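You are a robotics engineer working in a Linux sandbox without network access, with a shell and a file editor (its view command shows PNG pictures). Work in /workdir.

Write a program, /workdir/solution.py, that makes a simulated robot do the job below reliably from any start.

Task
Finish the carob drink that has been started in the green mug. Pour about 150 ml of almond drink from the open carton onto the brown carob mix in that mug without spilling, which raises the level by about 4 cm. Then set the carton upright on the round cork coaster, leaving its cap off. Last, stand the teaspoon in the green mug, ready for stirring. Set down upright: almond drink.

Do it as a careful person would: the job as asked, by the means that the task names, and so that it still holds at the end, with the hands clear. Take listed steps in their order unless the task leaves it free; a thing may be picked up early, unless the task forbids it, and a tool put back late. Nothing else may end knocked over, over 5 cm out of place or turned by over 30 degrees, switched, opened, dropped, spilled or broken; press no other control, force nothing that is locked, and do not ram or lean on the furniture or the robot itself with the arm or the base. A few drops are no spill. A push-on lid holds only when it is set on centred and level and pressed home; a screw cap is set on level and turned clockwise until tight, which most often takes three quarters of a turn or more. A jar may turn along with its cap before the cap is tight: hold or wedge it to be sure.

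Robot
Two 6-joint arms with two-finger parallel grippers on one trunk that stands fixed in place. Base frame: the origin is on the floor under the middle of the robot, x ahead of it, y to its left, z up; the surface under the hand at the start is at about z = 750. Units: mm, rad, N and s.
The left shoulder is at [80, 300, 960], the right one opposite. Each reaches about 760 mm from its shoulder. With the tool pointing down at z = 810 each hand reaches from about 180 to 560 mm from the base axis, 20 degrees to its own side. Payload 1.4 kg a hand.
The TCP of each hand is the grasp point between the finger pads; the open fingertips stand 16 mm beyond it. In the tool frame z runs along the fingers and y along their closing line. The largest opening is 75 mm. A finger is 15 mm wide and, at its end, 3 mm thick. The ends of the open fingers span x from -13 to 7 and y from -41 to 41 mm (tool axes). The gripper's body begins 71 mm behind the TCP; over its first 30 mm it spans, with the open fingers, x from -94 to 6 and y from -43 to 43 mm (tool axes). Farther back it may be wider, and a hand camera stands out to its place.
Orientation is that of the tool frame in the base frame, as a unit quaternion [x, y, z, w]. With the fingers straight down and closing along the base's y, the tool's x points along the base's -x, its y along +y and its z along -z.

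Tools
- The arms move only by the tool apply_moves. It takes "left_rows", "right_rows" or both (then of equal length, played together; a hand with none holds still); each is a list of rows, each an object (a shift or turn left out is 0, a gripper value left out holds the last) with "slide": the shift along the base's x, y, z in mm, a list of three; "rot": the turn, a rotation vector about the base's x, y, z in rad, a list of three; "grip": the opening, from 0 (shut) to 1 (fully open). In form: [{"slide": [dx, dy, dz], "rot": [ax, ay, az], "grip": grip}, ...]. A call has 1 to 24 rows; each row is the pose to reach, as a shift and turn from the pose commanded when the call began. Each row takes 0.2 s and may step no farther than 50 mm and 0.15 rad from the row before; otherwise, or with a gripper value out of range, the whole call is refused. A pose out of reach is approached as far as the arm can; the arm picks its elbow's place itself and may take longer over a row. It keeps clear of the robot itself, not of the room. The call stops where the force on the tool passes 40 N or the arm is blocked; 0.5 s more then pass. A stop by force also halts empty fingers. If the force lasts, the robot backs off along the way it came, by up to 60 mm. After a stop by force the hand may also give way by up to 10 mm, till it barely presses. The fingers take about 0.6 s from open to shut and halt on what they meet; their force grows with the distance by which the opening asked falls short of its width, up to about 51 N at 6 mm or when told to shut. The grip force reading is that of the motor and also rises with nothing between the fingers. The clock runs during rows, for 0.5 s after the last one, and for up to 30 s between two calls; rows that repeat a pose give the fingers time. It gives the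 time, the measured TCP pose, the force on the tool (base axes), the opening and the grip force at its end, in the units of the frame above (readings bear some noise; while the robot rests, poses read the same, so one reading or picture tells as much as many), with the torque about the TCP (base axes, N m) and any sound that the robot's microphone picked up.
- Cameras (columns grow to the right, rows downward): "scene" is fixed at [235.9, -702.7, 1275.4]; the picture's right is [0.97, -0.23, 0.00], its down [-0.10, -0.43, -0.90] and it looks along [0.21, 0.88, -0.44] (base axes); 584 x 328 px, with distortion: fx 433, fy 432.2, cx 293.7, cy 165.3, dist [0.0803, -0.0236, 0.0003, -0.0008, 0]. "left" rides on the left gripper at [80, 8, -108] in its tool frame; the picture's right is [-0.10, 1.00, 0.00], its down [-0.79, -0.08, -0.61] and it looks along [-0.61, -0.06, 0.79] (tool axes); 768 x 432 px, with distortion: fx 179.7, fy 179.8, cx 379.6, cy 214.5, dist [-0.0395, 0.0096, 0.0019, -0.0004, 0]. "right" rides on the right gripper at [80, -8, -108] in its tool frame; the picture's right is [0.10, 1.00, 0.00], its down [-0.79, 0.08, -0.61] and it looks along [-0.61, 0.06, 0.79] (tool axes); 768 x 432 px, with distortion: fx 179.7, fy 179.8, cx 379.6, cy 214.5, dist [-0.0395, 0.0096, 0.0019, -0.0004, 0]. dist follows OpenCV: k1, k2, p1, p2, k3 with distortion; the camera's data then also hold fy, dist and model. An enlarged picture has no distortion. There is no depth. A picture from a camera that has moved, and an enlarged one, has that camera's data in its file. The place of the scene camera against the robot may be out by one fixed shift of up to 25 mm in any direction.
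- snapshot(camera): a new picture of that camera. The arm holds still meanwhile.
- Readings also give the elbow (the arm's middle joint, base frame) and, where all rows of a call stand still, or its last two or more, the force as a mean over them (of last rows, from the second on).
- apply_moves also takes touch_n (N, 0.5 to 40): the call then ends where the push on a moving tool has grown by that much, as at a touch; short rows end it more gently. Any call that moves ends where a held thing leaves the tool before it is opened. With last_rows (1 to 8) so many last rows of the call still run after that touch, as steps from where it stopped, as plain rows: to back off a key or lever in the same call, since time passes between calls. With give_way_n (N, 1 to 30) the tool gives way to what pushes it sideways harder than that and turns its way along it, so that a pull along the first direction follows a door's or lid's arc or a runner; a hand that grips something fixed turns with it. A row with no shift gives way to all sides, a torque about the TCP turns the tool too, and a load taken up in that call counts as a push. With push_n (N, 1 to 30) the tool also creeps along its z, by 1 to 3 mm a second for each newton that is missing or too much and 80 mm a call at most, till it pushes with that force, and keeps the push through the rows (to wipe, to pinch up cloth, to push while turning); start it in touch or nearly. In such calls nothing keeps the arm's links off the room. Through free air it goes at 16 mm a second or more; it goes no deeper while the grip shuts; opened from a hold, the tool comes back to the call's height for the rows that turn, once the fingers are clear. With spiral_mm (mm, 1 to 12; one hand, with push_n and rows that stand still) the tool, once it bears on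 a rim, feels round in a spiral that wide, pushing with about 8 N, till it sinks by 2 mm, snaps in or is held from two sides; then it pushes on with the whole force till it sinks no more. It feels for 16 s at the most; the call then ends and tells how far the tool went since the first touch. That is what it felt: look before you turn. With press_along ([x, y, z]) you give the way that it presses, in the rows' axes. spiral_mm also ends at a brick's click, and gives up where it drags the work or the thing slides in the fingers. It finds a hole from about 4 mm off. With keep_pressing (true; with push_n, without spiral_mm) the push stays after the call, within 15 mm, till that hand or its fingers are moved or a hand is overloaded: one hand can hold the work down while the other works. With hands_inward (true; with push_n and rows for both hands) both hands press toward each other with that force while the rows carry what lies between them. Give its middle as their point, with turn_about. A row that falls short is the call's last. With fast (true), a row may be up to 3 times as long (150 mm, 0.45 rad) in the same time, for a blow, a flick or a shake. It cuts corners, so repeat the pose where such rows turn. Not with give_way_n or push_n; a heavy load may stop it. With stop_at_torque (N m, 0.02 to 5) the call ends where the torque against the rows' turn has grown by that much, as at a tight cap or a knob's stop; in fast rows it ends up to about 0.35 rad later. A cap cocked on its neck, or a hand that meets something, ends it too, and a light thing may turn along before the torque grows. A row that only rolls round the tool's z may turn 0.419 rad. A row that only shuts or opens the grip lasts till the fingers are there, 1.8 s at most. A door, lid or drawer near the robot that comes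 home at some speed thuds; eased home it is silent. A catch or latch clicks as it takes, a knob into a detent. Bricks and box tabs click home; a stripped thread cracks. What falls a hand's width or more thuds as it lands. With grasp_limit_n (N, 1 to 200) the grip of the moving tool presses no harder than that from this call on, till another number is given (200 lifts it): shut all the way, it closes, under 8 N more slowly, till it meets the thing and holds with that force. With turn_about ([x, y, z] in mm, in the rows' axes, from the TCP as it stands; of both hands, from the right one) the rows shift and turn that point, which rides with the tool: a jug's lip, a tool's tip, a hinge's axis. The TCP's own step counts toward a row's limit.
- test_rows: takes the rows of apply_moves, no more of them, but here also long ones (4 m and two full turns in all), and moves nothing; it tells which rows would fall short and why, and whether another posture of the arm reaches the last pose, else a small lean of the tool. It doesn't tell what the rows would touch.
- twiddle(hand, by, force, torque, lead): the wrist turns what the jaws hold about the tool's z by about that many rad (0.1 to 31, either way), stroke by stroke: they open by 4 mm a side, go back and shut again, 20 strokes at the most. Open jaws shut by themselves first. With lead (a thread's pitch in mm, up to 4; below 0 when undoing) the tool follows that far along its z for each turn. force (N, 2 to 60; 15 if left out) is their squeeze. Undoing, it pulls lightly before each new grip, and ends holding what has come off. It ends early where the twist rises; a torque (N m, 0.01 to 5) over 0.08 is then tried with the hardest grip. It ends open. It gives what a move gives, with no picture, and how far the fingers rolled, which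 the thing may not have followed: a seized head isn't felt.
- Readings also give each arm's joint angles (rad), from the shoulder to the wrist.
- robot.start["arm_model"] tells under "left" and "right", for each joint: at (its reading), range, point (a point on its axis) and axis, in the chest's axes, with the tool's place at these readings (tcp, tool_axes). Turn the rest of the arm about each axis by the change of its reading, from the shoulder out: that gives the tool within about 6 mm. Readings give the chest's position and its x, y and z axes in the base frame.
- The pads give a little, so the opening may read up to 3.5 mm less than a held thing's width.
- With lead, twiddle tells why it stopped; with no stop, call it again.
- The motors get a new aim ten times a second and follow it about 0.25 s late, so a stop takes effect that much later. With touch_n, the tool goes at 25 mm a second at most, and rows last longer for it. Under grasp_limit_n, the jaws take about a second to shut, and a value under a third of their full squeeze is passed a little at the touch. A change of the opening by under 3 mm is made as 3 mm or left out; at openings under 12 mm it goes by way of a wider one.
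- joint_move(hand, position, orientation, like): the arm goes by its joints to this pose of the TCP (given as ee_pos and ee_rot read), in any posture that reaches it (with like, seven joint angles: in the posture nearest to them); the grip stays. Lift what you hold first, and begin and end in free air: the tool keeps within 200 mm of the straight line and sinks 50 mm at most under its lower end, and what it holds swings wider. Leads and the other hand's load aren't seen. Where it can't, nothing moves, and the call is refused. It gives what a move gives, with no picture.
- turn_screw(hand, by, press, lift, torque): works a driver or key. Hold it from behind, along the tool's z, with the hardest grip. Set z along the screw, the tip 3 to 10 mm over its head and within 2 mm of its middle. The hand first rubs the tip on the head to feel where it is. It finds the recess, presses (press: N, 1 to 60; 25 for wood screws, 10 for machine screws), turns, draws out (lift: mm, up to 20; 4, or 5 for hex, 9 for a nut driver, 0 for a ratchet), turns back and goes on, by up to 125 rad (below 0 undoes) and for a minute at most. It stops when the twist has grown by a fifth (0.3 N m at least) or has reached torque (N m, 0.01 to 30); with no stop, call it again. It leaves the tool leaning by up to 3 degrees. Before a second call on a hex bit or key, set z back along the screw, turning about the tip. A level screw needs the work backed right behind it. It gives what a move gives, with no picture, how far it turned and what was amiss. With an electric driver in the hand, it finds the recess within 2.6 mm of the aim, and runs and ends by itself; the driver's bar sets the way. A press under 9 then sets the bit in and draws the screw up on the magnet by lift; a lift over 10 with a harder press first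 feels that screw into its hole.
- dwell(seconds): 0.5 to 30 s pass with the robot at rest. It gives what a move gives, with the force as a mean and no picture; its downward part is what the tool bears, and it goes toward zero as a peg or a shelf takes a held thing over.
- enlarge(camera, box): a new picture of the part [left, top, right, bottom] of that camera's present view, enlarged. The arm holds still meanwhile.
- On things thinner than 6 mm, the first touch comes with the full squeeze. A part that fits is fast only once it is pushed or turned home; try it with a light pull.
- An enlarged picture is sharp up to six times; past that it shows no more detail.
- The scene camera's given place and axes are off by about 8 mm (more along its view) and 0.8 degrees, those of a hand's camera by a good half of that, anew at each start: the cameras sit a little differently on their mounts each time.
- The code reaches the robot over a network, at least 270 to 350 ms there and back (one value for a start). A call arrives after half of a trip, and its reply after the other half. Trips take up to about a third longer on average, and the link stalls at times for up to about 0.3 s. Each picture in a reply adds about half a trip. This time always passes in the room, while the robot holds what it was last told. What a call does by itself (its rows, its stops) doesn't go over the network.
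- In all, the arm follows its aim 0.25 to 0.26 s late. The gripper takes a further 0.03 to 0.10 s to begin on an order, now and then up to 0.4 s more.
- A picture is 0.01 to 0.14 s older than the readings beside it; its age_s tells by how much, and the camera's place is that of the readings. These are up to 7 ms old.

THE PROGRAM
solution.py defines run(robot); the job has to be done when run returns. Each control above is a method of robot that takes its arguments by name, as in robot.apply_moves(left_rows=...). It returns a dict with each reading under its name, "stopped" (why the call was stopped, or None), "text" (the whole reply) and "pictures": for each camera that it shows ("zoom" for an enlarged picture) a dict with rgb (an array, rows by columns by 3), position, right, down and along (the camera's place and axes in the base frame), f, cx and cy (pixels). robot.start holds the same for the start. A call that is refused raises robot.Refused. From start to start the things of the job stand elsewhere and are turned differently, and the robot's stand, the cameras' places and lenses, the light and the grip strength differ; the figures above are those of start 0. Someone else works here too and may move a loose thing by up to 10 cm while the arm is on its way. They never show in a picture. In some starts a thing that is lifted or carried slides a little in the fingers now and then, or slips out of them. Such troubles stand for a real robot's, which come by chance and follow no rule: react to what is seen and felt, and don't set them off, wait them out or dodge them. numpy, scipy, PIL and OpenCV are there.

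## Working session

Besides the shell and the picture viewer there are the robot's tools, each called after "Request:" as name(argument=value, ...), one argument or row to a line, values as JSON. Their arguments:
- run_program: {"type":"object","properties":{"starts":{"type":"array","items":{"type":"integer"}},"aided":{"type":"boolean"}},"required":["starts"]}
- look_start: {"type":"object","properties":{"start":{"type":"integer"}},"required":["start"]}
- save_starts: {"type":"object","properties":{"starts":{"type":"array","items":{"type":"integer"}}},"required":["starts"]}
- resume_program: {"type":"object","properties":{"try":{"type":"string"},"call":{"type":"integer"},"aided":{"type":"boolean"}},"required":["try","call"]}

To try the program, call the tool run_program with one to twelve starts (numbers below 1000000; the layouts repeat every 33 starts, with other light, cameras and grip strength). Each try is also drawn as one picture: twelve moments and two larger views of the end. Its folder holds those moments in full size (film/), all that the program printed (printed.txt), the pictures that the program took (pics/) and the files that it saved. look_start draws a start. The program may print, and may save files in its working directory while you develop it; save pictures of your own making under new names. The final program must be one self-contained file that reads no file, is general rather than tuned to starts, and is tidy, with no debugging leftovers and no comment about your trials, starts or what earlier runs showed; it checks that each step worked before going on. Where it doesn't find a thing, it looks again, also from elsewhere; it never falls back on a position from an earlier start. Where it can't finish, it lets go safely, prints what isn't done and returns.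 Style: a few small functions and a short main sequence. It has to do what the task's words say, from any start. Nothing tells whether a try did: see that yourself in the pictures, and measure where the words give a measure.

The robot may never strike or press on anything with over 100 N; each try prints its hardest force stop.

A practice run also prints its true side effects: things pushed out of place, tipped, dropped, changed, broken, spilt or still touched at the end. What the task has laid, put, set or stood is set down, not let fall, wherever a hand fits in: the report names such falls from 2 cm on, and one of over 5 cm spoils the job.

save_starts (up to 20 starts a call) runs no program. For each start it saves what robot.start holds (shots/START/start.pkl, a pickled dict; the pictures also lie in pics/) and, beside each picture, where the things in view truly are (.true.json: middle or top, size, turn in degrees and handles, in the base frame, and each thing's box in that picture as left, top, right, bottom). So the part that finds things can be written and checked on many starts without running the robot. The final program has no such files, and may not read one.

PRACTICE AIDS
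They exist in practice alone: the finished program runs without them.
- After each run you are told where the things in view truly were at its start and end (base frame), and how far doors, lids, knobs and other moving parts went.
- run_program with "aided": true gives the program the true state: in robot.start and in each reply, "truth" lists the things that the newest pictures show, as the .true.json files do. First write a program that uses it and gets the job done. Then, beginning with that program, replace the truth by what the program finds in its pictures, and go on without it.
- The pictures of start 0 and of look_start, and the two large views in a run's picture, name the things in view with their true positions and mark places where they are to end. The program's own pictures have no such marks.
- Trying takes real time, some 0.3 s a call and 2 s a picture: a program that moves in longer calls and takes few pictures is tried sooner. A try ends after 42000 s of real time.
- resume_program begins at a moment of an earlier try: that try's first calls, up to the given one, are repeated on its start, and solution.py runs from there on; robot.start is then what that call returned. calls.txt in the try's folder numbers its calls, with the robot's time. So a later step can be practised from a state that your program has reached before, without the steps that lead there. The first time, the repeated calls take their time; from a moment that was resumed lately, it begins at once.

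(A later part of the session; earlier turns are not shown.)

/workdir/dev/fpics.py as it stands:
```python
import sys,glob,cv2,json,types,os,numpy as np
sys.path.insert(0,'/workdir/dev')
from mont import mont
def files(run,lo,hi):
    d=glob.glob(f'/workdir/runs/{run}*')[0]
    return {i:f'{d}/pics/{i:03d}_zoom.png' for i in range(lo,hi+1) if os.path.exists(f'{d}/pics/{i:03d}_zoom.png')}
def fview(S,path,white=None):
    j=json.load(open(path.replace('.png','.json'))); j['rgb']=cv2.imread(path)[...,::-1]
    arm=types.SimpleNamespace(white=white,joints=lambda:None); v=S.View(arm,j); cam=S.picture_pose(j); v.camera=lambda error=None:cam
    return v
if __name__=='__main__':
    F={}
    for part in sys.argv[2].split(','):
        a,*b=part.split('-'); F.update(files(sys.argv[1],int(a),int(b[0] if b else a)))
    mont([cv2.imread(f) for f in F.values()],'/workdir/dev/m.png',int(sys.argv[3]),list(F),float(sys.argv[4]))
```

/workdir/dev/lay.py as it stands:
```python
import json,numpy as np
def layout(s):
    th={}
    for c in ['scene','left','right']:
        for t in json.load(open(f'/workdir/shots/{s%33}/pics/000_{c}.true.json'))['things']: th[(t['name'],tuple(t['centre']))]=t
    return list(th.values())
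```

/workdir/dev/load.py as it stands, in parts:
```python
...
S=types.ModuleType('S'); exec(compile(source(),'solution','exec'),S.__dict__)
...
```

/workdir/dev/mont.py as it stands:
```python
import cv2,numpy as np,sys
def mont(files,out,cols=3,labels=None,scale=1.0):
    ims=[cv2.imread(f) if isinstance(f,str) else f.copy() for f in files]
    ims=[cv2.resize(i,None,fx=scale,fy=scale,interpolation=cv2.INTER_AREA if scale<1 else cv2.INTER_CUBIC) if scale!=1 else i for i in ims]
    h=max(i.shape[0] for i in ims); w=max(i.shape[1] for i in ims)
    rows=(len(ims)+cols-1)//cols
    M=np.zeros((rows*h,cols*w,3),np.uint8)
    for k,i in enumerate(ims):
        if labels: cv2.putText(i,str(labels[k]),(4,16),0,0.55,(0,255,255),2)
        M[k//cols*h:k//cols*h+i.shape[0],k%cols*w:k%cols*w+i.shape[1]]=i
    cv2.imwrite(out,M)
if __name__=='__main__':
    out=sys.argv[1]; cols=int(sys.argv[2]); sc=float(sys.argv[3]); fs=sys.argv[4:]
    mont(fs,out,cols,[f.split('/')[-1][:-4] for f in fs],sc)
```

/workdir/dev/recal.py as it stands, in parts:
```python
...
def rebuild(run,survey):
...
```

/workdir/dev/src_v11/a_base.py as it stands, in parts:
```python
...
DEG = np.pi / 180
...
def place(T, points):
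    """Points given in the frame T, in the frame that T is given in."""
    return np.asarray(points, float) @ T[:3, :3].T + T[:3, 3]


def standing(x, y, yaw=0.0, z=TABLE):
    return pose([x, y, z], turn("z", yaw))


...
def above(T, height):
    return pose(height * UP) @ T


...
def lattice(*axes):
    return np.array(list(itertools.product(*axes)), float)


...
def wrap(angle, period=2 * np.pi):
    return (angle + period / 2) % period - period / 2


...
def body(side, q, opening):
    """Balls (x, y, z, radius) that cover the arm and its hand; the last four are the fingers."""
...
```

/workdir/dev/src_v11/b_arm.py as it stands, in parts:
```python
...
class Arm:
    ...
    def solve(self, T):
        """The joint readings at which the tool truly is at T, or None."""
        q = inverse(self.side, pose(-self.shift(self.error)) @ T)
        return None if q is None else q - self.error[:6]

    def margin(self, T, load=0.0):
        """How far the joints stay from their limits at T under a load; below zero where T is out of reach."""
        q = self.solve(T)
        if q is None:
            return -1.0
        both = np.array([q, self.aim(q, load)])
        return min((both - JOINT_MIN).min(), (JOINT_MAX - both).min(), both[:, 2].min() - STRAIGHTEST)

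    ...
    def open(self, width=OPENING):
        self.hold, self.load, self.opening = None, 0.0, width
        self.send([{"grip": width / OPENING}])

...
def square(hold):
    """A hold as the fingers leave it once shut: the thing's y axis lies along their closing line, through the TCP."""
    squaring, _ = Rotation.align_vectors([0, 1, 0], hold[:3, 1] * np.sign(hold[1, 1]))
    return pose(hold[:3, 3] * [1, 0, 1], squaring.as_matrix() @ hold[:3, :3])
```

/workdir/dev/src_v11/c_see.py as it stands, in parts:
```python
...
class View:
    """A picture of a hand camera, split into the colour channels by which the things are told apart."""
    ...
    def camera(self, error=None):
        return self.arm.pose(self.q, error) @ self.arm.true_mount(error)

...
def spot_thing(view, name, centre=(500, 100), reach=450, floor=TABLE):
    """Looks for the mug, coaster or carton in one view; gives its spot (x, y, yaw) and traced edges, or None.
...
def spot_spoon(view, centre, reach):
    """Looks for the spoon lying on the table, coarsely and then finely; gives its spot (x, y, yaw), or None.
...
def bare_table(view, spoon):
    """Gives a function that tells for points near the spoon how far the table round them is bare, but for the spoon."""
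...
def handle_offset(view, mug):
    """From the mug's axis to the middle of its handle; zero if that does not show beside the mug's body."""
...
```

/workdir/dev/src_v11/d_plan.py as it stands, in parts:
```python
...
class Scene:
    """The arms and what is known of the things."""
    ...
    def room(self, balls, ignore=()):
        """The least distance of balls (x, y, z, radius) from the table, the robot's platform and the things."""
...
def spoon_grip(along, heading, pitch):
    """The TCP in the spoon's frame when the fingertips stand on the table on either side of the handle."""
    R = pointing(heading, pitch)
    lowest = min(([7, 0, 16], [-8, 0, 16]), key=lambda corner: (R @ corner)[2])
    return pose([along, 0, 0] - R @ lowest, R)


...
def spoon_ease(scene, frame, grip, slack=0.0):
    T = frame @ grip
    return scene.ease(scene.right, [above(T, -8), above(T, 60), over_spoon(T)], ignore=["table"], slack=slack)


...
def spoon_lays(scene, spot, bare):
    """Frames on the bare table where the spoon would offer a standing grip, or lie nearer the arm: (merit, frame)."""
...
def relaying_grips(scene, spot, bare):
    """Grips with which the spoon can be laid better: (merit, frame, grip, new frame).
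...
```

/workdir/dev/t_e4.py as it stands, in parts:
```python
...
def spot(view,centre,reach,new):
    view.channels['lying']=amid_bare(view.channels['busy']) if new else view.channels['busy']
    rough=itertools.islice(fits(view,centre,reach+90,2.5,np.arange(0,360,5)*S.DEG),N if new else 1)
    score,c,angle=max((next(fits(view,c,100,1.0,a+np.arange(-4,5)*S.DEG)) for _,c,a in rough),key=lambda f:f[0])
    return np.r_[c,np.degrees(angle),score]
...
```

View /workdir/dev/m1.png

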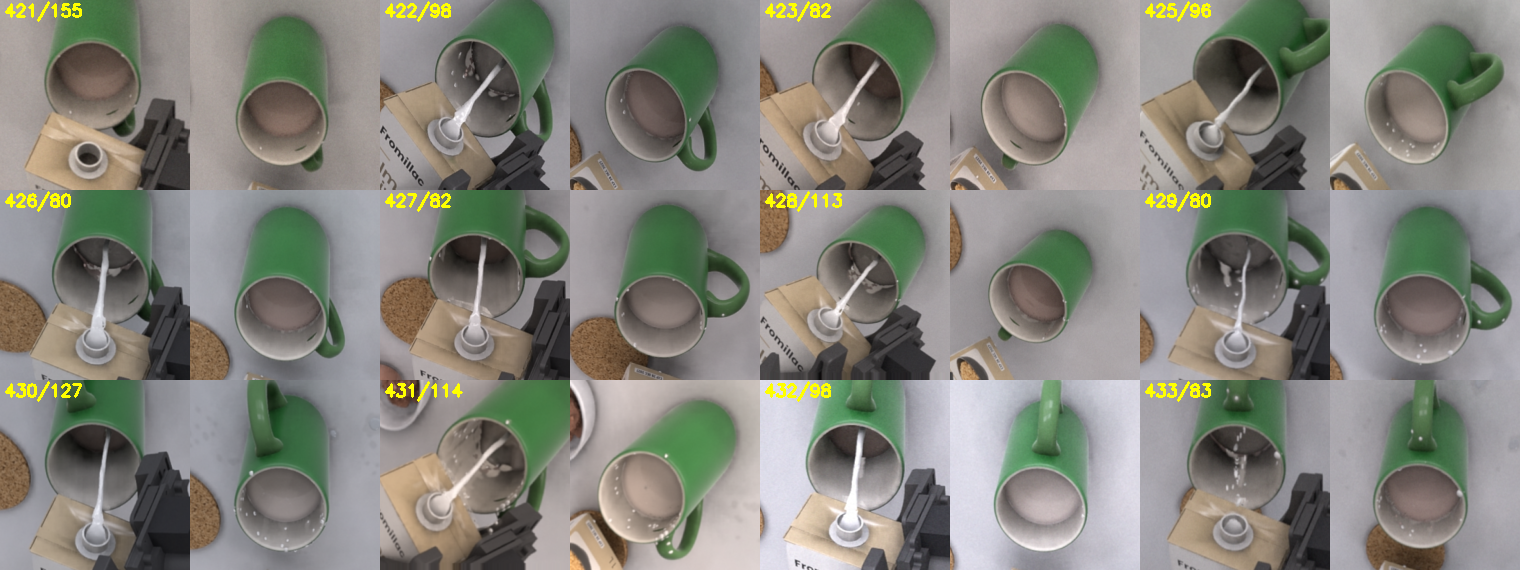

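View /workdir/runs/065_start425/film.png

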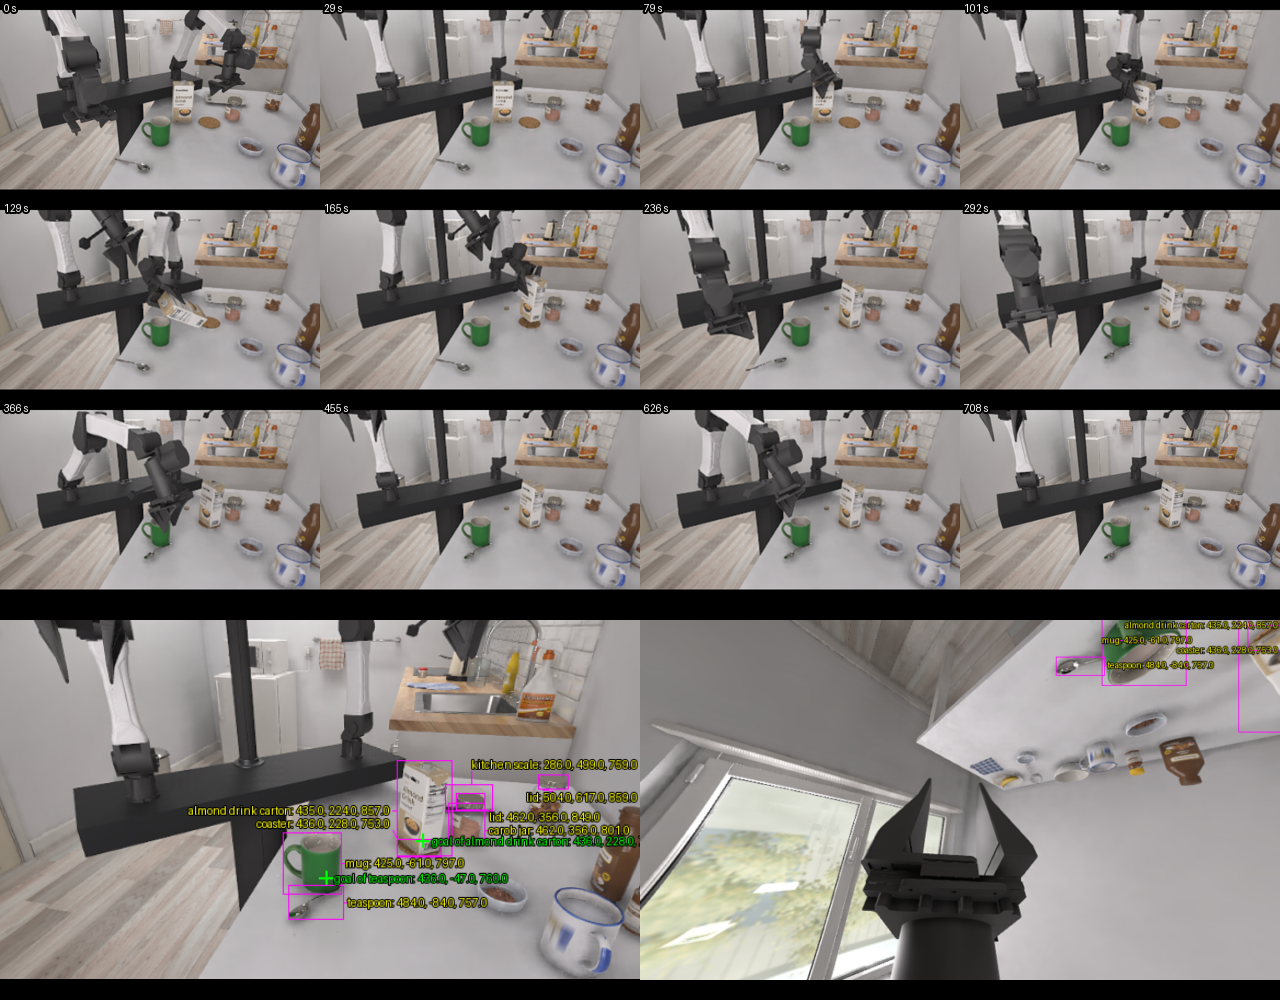

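```bash
cd /workdir/runs/065_start425; sed -n 1,3p calls.txt | cut -c1-200; awk 'NR>=125 && NR<=290' calls.txt | cut -c1-110; ls pics/*.png | sed 's/.*\///; s/_zoom.png//' | tr '\n' ' '
```

```text
1 2.5 s apply_moves
2 5.2 s apply_moves
3 7.2 s apply_moves
125 210.8 s apply_moves
126 212.0 s apply_moves
127 213.5 s apply_moves
128 215.1 s apply_moves
129 219.1 s apply_moves
130 220.4 s apply_moves
131 223.4 s apply_moves
132 223.7 s enlarge
133 224.9 s apply_moves
134 226.9 s apply_moves
135 227.2 s enlarge
136 229.6 s apply_moves
137 229.9 s enlarge
138 235.7 s apply_moves
139 236.1 s enlarge
140 238.6 s apply_moves
141 239.8 s apply_moves
142 241.0 s apply_moves
143 242.2 s apply_moves
144 243.4 s apply_moves
145 244.6 s apply_moves
146 245.8 s apply_moves
147 247.2 s apply_moves
148 248.8 s apply_moves
149 250.6 s apply_moves
150 254.9 s apply_moves
151 255.2 s enlarge
152 257.8 s apply_moves
153 262.3 s apply_moves
154 266.4 s apply_moves
155 267.6 s apply_moves
156 268.8 s apply_moves
157 271.4 s apply_moves
158 272.6 s apply_moves
159 275.7 s apply_moves
160 276.1 s enlarge
161 277.3 s apply_moves
162 279.6 s apply_moves
163 279.9 s enlarge
164 282.5 s apply_moves
165 282.8 s enlarge
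166 286.2 s apply_moves
167 286.5 s enlarge
168 288.9 s apply_moves
169 289.2 s enlarge
170 291.6 s apply_moves
171 292.0 s enlarge
172 295.3 s apply_moves
173 295.6 s enlarge
174 297.9 s apply_moves
175 298.2 s enlarge
176 303.6 s apply_moves
177 303.9 s enlarge
178 305.4 s apply_moves
179 310.3 s apply_moves
180 310.6 s enlarge
181 312.4 s apply_moves
182 312.7 s enlarge
183 318.0 s apply_moves
184 318.3 s enlarge
185 319.8 s apply_moves
186 324.7 s apply_moves
187 325.0 s enlarge
188 326.8 s apply_moves
189 327.2 s enlarge
190 332.5 s apply_moves
191 332.8 s enlarge
192 334.3 s apply_moves
193 339.2 s apply_moves
194 339.5 s enlarge
195 341.3 s apply_moves
196 341.6 s enlarge
197 347.1 s apply_moves
198 347.4 s enlarge
199 348.9 s apply_moves
200 350.2 s apply_moves
201 351.2 s apply_moves
202 352.4 s apply_moves
203 355.8 s apply_moves
204 357.0 s apply_moves
205 360.1 s apply_moves
206 360.5 s enlarge
207 361.7 s apply_moves
208 363.5 s apply_moves
209 363.8 s enlarge
210 366.2 s apply_moves
211 366.5 s enlarge
212 369.7 s apply_moves
213 370.0 s enlarge
214 372.4 s apply_moves
215 372.7 s enlarge
216 375.1 s apply_moves
217 375.4 s enlarge
218 378.4 s apply_moves
219 378.8 s enlarge
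220 384.1 s apply_moves
221 384.5 s enlarge
222 386.0 s apply_moves
223 390.9 s apply_moves
224 391.2 s enlarge
225 393.0 s apply_moves
226 393.4 s enlarge
227 398.7 s apply_moves
228 399.0 s enlarge
229 400.6 s apply_moves
230 405.5 s apply_moves
231 405.8 s enlarge
232 407.6 s apply_moves
233 407.9 s enlarge
234 413.3 s apply_moves
235 413.5 s enlarge
236 415.1 s apply_moves
237 419.9 s apply_moves
238 420.3 s enlarge
239 422.6 s apply_moves
240 422.9 s enlarge
241 426.3 s apply_moves
242 426.8 s enlarge
243 429.2 s apply_moves
244 429.6 s enlarge
245 431.9 s apply_moves
246 432.3 s enlarge
247 435.2 s apply_moves
248 435.6 s enlarge
249 438.1 s apply_moves
250 438.4 s enlarge
251 440.9 s apply_moves
252 441.2 s enlarge
253 443.5 s apply_moves
254 443.9 s enlarge
255 446.7 s apply_moves
256 447.0 s enlarge
257 449.0 s apply_moves
258 450.1 s apply_moves
259 451.3 s apply_moves
260 454.6 s apply_moves
261 455.8 s apply_moves
262 458.9 s apply_moves
263 459.2 s enlarge
264 460.4 s apply_moves
265 462.2 s apply_moves
266 462.5 s enlarge
267 464.3 s apply_moves
268 464.6 s enlarge
269 467.0 s apply_moves
270 467.3 s enlarge
271 470.7 s apply_moves
272 471.0 s enlarge
273 473.2 s apply_moves
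274 473.6 s enlarge
275 476.0 s apply_moves
276 476.3 s enlarge
277 479.1 s apply_moves
278 479.4 s enlarge
279 481.8 s apply_moves
280 482.2 s enlarge
281 485.0 s apply_moves
282 485.3 s enlarge
283 489.0 s apply_moves
284 489.4 s enlarge
285 492.2 s apply_moves
286 492.7 s enlarge
287 494.7 s apply_moves
288 495.7 s apply_moves
289 497.0 s apply_moves
290 500.2 s apply_moves
000_left.png 000_right.png 000_scene.png 006 007 010 014 016 017 021 022 025 027 031 032 038 042 048 055 059 065 071 072 074 075 078 080 082 085 087 089 091 094 096 098 100 103 104 105 106 107 108 109 112 114 116 119 120 124 128 131 135 137 139 159 162 164 167 180 190 194 196 198 200 202 205 207 209 213 215 217 220 223 225 228 230 233 241 244 247 249 251 253 255 257 261 263 265 268 271 273 276 278 280 283 285 287 289 291 293 295 303 306 308 310 312 314 316 319 321 323 325 327 335 338 340 342 344 346 348 350 352 354 357 359 366 369 371 379 382 384 386 388 390 392 394 396 399 401 403 405 407 414 417 420 422 424 426 428 430 432 434 436 438 446 449 451 453 455 457 459 461 463 465 467 470 
```

```bash
cd /workdir/dev; python3 fpics.py 065_start425 "167-233" 5 0.42; cat recal.py
```

```text
from load import *
from fpics import *
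def rebuild(run,survey):
    st=pickle.load(open(f'/workdir/shots/{run.split("start")[1]}/start.pkl','rb')); sc=S.Scene(types.SimpleNamespace(start=st)); F=files(run,0,999)
    def view(arm,i):
        j=json.load(open(F[i][:-3]+'json')); j['rgb']=cv2.imread(F[i])[...,::-1]
        q=S.inverse(arm.side,S.picture_pose(j)@np.linalg.inv(arm.mount)); arm.joints=lambda:q
        return S.View(arm,j)
    V=[]
    for arm,(looks,tips) in zip((sc.right,sc.left),survey):
        V+=[view(arm,i) for i in looks]; arm.tips=S.find_fingertips([view(arm,i) for i in tips])
    sc.spots=S.calibrate(sc.arms,V); return sc,view
```

View /workdir/dev/m.png

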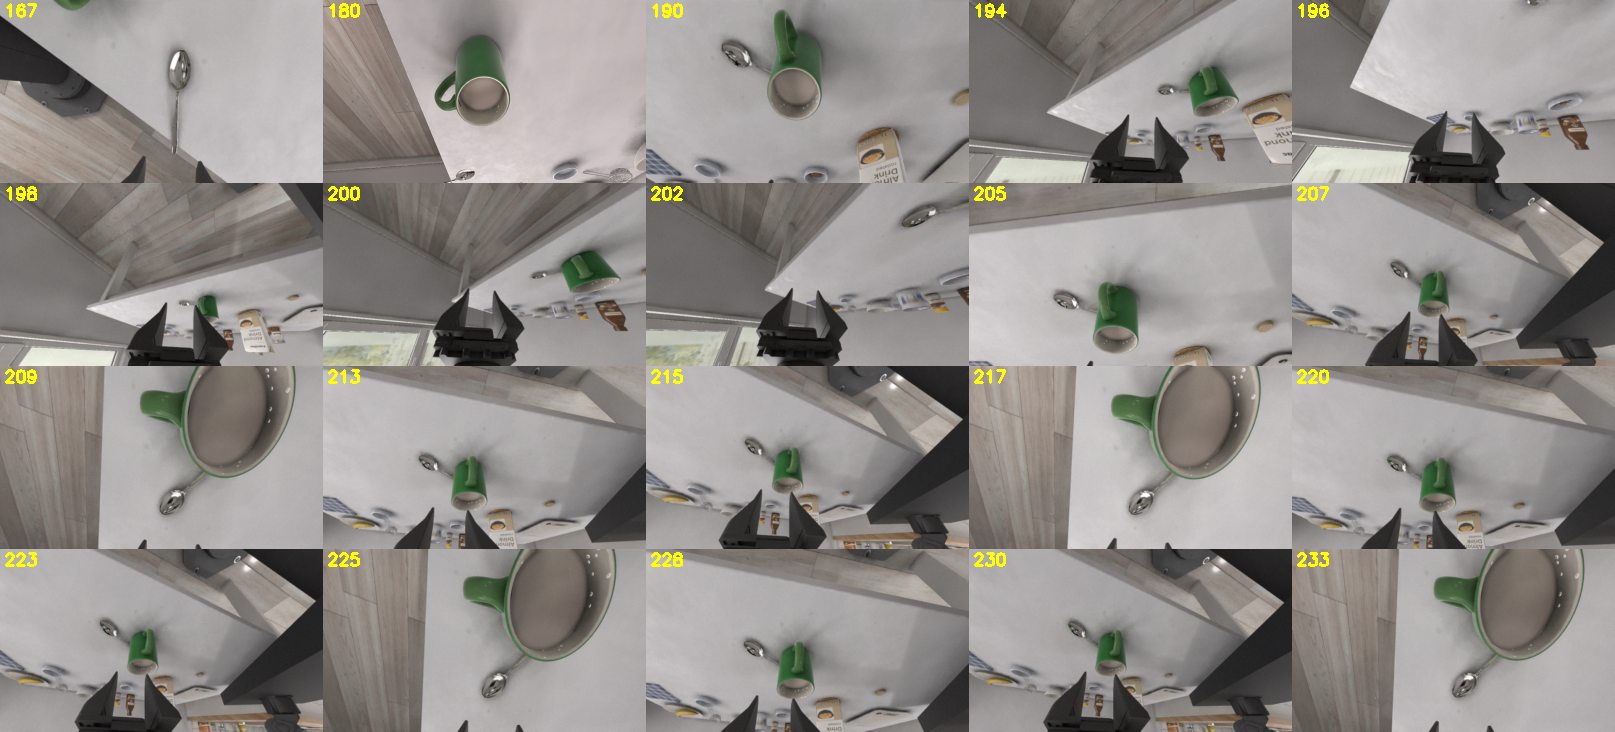

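Request:
save_starts(
  starts=[425],
)

```text
shots/425: start.pkl, pics/000_scene.true.json, pics/000_right.true.json, pics/000_left.true.json
```

```bash
cd /workdir/dev; ls *.py | tr '\n' ' '; echo; grep -l spot_spoon *.py; ls -la /tmp/*.pkl /workdir/dev/*.pkl 2>/dev/null | awk '{print $5/1e6,$9}' | grep -v pv_ | head -30
```

```text
after.py calls.py clear.py cmd.py cmd2.py dev_rot.py e1.py e2.py e3.py ed.py errfit.py exp_head.py feas.py fp.py fpics.py fric.py harness.py kin.py lay.py lint.py load.py mkpour.py mkpv.py mont.py ov.py pd.py pics.py pours.py pourviews.py pv.py recal.py replay.py rows.py rp.py show.py spoons.py stiff.py stiff2.py summ.py survey.py t.py t1.py t2.py t3.py t4.py t_c.py t_c2.py t_c3.py t_c4.py t_c5.py t_cal.py t_cam.py t_det.py t_e1.py t_e2.py t_e3.py t_e4.py t_e5.py t_e6.py t_f1.py t_f2.py t_fin.py t_g.py t_gain.py t_h2.py t_h3.py t_hg.py t_lev.py t_m.py t_m2.py t_m3.py t_n3.py t_near.py t_near2.py t_plan.py t_s1.py t_s2.py t_s3.py t_s4.py t_s5.py t_s6.py t_sh.py t_slid.py t_sp.py t_sp2.py t_spoon.py t_spoon2.py t_spoon3.py t_str.py t_str2.py t_x.py tr.py traces.py truecam.py x1.py x2.py x3.py x4.py x5.py x6.py x7.py xh.py xlib.py xs.py 
t_e1.py
t_e6.py
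t_gain.py
t_n3.py
0.020252 /tmp/sr.pkl
209.898 /tmp/sv.pkl
0.08231 /workdir/dev/D.pkl
0.267436 /workdir/dev/R.pkl
0.001381 /workdir/dev/SP.pkl
30.2 /workdir/dev/streams.pkl
1.74349 /workdir/dev/t_sp.pkl
```

```bash
cd /workdir/dev; cat t_e6.py t_n3.py | head -70; grep -l "sv.pkl" *.py; python3 - <<'EOF'
import pickle
d=pickle.load(open('/tmp/sv.pkl','rb')); print(type(d),len(d)); x=d[0] if isinstance(d,list) else next(iter(d.items())); print([ (type(e).__name__, getattr(e,'shape',None) or (list(e) if isinstance(e,dict) else e)) for e in x] if not isinstance(x,dict) else list(x))
EOF
```

```text
from t_e4 import *
R=pickle.load(open('/tmp/sr.pkl','rb')); n=0
for i,d in enumerate(D):
    if R[i,0,3]>0.58 or R[i,1,3]>0.7:
        ref=R[i,1]; a=S.spot_spoon(mk(d),ref[:2]+[8,-8],30); n+=1
        if a is None or S.apart(a,ref)>3 or abs(S.wrap(a[2]-np.radians(ref[2])))>0.06: print(i,d[0],ref.round(2),a)
print(n,'close looks checked')
from load import *
import cv2
np.set_printoptions(precision=2,suppress=True,linewidth=200)
V,P=views('048_start380',355,363)
v=V[362]; sc=S.Scene.__new__(S.Scene); sc.left,sc.right=sc.arms=[v.p.arms['left'],v.p.arms['right']]; sc.spots=dict(v.p.spots); sc.handle=55*S.ring(np.array(-118*S.DEG))[:2]; sc.right.opening=46
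spot=S.spot_spoon(v,np.array([492.,-74]),110); print(spot,np.degrees(spot[2]),sc.spots)
bare=S.bare_table(v,spot); lays=list(S.spoon_lays(sc,spot,bare)); print('lays',len(lays)); F=S.standing(*spot); o=[]
for along in (-55,-48,-20,8,48):
    for h,p,a in S.lattice([0,180],[48,60,75,90,105,120],[0,-15,15,-30,30,-42,42]):
        g=S.spoon_grip(along,(h+a)*S.DEG,p*S.DEG); T=F@g
        if min(sc.right.margin(S.above(T,z)) for z in (-8,60))>0.05:
            B=sc.right.body(sc.right.solve(T)); r=[sc.room(b[None],['table']) for b in B]; i=int(np.argmin(r))
            o.append((round(float(S.spoon_ease(sc,F,g)),2),round(r[i]),along,int(h),int(p),int(a),i-len(B),float(bare(S.place(T@np.linalg.inv(S.square(g)),S.SPOON_POINTS)).min())))
for x in sorted(o)[::-1][:12]: print(x)
G=S.lattice(spot[0]+np.arange(250,-250,-1.),spot[1]+np.arange(250,-250,-1.),[0]); room=bare(G).reshape(500,500)
im=cv2.cvtColor(np.uint8(np.clip(room*4,0,255)),cv2.COLOR_GRAY2BGR); rgb=v.lens['rgb'][...,::-1]
cv2.imwrite('m.png',np.hstack([im,cv2.resize(rgb,(int(500*rgb.shape[1]/rgb.shape[0]),500))]))
import time; t=time.time()
for s in (spot,np.array([489,-72,0.47]),np.array([492,-74,0.47]),np.array([592,-70,1.0])):
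    o=list(S.relaying_grips(sc,s,S.bare_table(v,s))); print(len(o),round(time.time()-t,1),[(round(x[0],2),x[2][:3,3],x[2][:3,2],S.spot_of(x[3])) for x in sorted(o,key=lambda x:-x[0])[:1]])
t_e3.py
t_e4.py
<class 'list'> 314
[('tuple', ('013_start4', 10)), ('ndarray', (435, 768)), ('ndarray', (435, 768)), ('ndarray', (4, 4)), ('dict', ['f', 'cx', 'cy'])]
```

```bash
cd /workdir/dev; cat > t5.py <<'EOF'
from recal import *
np.set_printoptions(precision=1,suppress=True)
run='065_start425'
sc,view=rebuild(run,(([6,10,14,16],[7,17]),([21,25,27,31],[22,32])))
print(sc.spots); F=files(run,160,470); out=[]
v=view(sc.right,190); mug=S.spot_thing(v,'mug',sc.spots['mug'],180)[0]; print(mug,S.handle_offset(v,mug))
for i in F:
    if i in (180,): continue
    v=view(sc.right,i); out.append((i,v.lens,v.camera()))
pickle.dump(dict(mug=mug,views=out,white=sc.right.white,error=sc.right.error,spots=sc.spots),open('/tmp/v425.pkl','wb'))
m=S.matches
def mm(*a,**k):
    for r in m(*a,**k): mm.s=r[0]; yield r
S.matches=mm
true=np.array([484,-84,np.radians(-76)])
for i,lens,cam in out[:45]:
    v=view(sc.right,i); near=cam[2,3]<930
    r=S.spot_spoon(v,true,30 if near else 110); print(i,cam[:3,3],round(mm.s,2),r is not None and ((r-true)[:2],np.degrees(S.wrap(r[2]-true[2])).round()))
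EOF
time python3 t5.py
```

```text
{'coaster': array([436.8, 230.6,   0. ]), 'mug': array([432.1, -46.3,  -0. ]), 'carton': array([348.7, 131.3,   1. ])}
[433.2 -47.9  -0. ] [-31.5 -45.1]
162 [ 337.9 -233.7  971.7] 0.78 (array([   1.5, -131. ]), np.float64(151.0))
164 [ 362.4 -312.7  968.2] 0.85 (array([   2.5, -133.5]), np.float64(151.0))
167 [ 478.9 -196.1 1011.5] 0.8 (array([   7.5, -135. ]), np.float64(153.0))
190 [ 298.3 -133.9 1073.8] 0.59 (array([-36., -15.]), np.float64(40.0))
194 [ 330.7 -244.   964.6] 0.56 False
196 [ 485.6 -238.7  977.6] 0.05 False
198 [ 175.3 -263.5  968. ] 0.39 False
200 [ 245.  -326.8  968.9] 0.45 False
202 [ 409.3 -339.2  973.1] 0.61 (array([ 2. , -3.5]), np.float64(-1.0))
205 [ 246.9 -177.9 1018.1] 0.61 (array([-37.5, -19. ]), np.float64(42.0))
207 [ 347.9 -233.2  973.6] 0.58 False
209 [423.9 -96.4 997.2] 0.6 (array([ 30. , -89.5]), np.float64(-165.0))
213 [ 337.7 -220.5  972.2] 0.59 (array([-34., -21.]), np.float64(42.0))
215 [ 356.3 -232.1  969.2] 0.6 (array([-34. , -22.5]), np.float64(42.0))
217 [422.7 -98.4 999.1] 0.62 (array([ 30., -89.]), np.float64(-165.0))
220 [ 338.5 -221.2  970.1] 0.6 (array([-35., -20.]), np.float64(42.0))
223 [ 357.1 -231.4  969.5] 0.59 (array([-33.5, -22.5]), np.float64(42.0))
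225 [423.5 -98.1 996.3] 0.62 (array([ 27.5, -89. ]), np.float64(-167.0))
228 [ 337.2 -219.5  973.2] 0.59 (array([-34., -20.]), np.float64(42.0))
230 [ 354.8 -231.6  968. ] 0.59 (array([-34. , -22.5]), np.float64(42.0))
233 [424.  -98.9 999.5] 0.61 (array([ 28. , -88.5]), np.float64(-167.0))
241 [ 296.3 -138.1 1071.1] 0.59 (array([-36., -15.]), np.float64(40.0))
244 [ 338.8 -217.1  969.3] 0.57 False
247 [ 458.6 -159.   972.1] 0.37 False
249 [ 165.8 -207.9  968.5] 0.49 False
251 [ 209.1 -271.4  967.7] 0.37 False
253 [ 373.6 -262.   974.9] 0.62 (array([ 2.5, -5. ]), np.float64(-4.0))
255 [ 363.9 -235.9  967.8] 0.63 (array([-34., -21.]), np.float64(42.0))
257 [ 416.7  -95.6 1002.2] 0.6 (array([ 29. , -90.5]), np.float64(-167.0))
261 [ 337.9 -218.7  970.7] 0.58 (array([-35., -19.]), np.float64(41.0))
263 [ 355.2 -232.3  969.2] 0.61 (array([-34. , -22.5]), np.float64(42.0))
265 [422.4 -98.  997.8] 0.61 (array([ 27.5, -90. ]), np.float64(-167.0))
268 [ 336.5 -219.9  970. ] 0.58 False
271 [ 355.1 -231.   969.7] 0.59 (array([-35. , -22.5]), np.float64(42.0))
273 [421.5 -98.9 998.9] 0.6 (array([ 28., -89.]), np.float64(-167.0))
276 [ 337.9 -220.4  968.9] 0.57 False
278 [ 460.1 -156.2  974.1] 0.37 False
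280 [ 167.8 -205.8  966.8] 0.5 False
283 [ 209.7 -271.5  968.8] 0.4 False
285 [ 373.9 -260.4  974.6] 0.63 (array([ 2.5, -6. ]), np.float64(-4.0))
287 [ 392.2 -220.2  971.8] 0.55 False
289 [261.5 -81.2 967.5] 0.54 False
291 [435.2 -97.2 976.5] 0.36 False
293 [ 399.6 -255.   967.7] 0.68 (array([ 0., -6.]), np.float64(-4.0))
295 [ 367.6 -155.1  991.7] 0.65 (array([-2.5,  0. ]), np.float64(-2.0))
real	0m25.132s
user	0m26.311s
sys	0m0.322s
```

```bash
cd /workdir/dev; cat > v425.py <<'EOF'
from load import *
from mont import mont
import cv2,time
np.set_printoptions(precision=2,suppress=True,linewidth=200)
D=pickle.load(open('/tmp/v425.pkl','rb')); DEG=S.DEG
def mkview(lens,cam,white):
    arm=types.SimpleNamespace(white=white,joints=lambda:None); v=S.View(arm,lens); v.camera=lambda error=None:cam; return v
def V(i): return next(mkview(l,c,D['white']) for k,l,c in D['views'] if k==i)
sc=S.Scene(types.SimpleNamespace(start=pickle.load(open('/workdir/shots/425/start.pkl','rb')))); sc.right.error=D['error']; sc.spots=dict(mug=D['mug'],carton=np.array([435,224,0.]),coaster=np.array([436,228,0.])); sc.handle=np.array([-31.5,-45.1]); sc.right.opening=46
true=np.array([484,-84,np.radians(-76)])
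EOF
cat > t6.py <<'EOF'
from v425 import *
for i in (295,293):
  v=V(i); spot=S.spot_spoon(v,true,110); print(spot)
  bare=S.bare_table(v,spot); t=time.time(); lays=list(S.spoon_lays(sc,spot,bare)); print('lays',len(lays),time.time()-t); F=S.standing(*spot); o=[]
  for along in (-56,-20,8,30,48):
    for h,p,a in S.lattice([0,180],[48,60,75,90,105,120],[0,-15,15,-30,30,-42,42]):
        g=S.spoon_grip(along,(h+a)*S.DEG,p*S.DEG); T=F@g
        if min(sc.right.margin(S.above(T,z)) for z in (-8,60))>0.05:
            B=sc.right.body(sc.right.solve(T)); r=[sc.room(b[None],['table']) for b in B]; k=int(np.argmin(r))
            o.append((round(float(S.spoon_ease(sc,F,g,10)),2),round(r[k]),along,int(h),int(p),int(a),k-len(B),round(float(bare(S.place(T@np.linalg.inv(S.square(g)),S.SPOON_POINTS)).min()))))
  for x in sorted(o)[::-1][:14]: print(x)
  t=time.time(); o=list(S.relaying_grips(sc,spot,bare)); print(len(o),time.time()-t)
G=S.lattice(spot[0]+np.arange(250,-250,-1.),spot[1]+np.arange(250,-250,-1.),[0]); ims=[]
for i in (295,293):
    v=V(i); room=S.bare_table(v,spot)(G).reshape(500,500); rgb=v.lens['rgb'][...,::-1]
    ims+=[cv2.cvtColor(np.uint8(np.clip(room*4,0,255)),cv2.COLOR_GRAY2BGR),rgb.copy()]
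mont(ims,'m.png',2,None,0.8)
EOF
python3 t6.py
```

```text
[481.5  -84.     4.92]
lays 7 0.09088349342346191
(0.28, 36, 48, 0, 120, 0, -11, 31)
(0.24, 36, 48, 0, 120, -15, -11, 5)
(0.24, 26, 30, 0, 120, 0, -2, 31)
(0.2, 28, 48, 0, 105, 0, -11, 31)
(0.2, 23, 30, 0, 105, 0, -2, 31)
(0.2, 20, 30, 0, 120, -15, -2, 11)
(0.19, 19, 48, 180, 48, -15, -9, 5)
(0.18, 25, 30, 0, 105, 15, -13, 8)
(0.17, 28, 48, 0, 105, 15, -11, 2)
(0.17, 28, 48, 0, 105, -15, -11, 5)
(0.16, 14, 48, 180, 48, -30, -9, 2)
(0.15, 12, 48, 180, 48, -42, -9, 22)
(0.13, 18, 30, 0, 105, -15, -2, 11)
(0.11, 10, 48, 0, 90, -15, -11, 5)
0 0.35296130180358887
[484.   -90.     4.89]
lays 16 0.0965263843536377
(0.3, 37, 48, 0, 120, 0, -11, 32)
(0.26, 31, 30, 0, 120, 0, -2, 32)
(0.23, 24, 48, 180, 48, -15, -9, 26)
(0.22, 41, 48, 0, 120, -15, -11, 26)
(0.2, 28, 48, 0, 105, 0, -11, 32)
(0.2, 28, 30, 0, 105, 15, -11, 19)
(0.2, 28, 30, 0, 105, 0, -11, 32)
(0.2, 20, 48, 180, 48, -30, -9, 43)
(0.19, 28, 48, 0, 105, 15, -11, 14)
(0.19, 18, 48, 180, 48, -42, -9, 62)
(0.17, 26, 30, 0, 120, -15, -2, 26)
(0.15, 29, 48, 180, 48, 0, -9, 32)
(0.15, 28, 48, 0, 105, -15, -11, 26)
(0.15, 13, 8, 0, 105, 15, -2, 25)
5 0.46876001358032227
```

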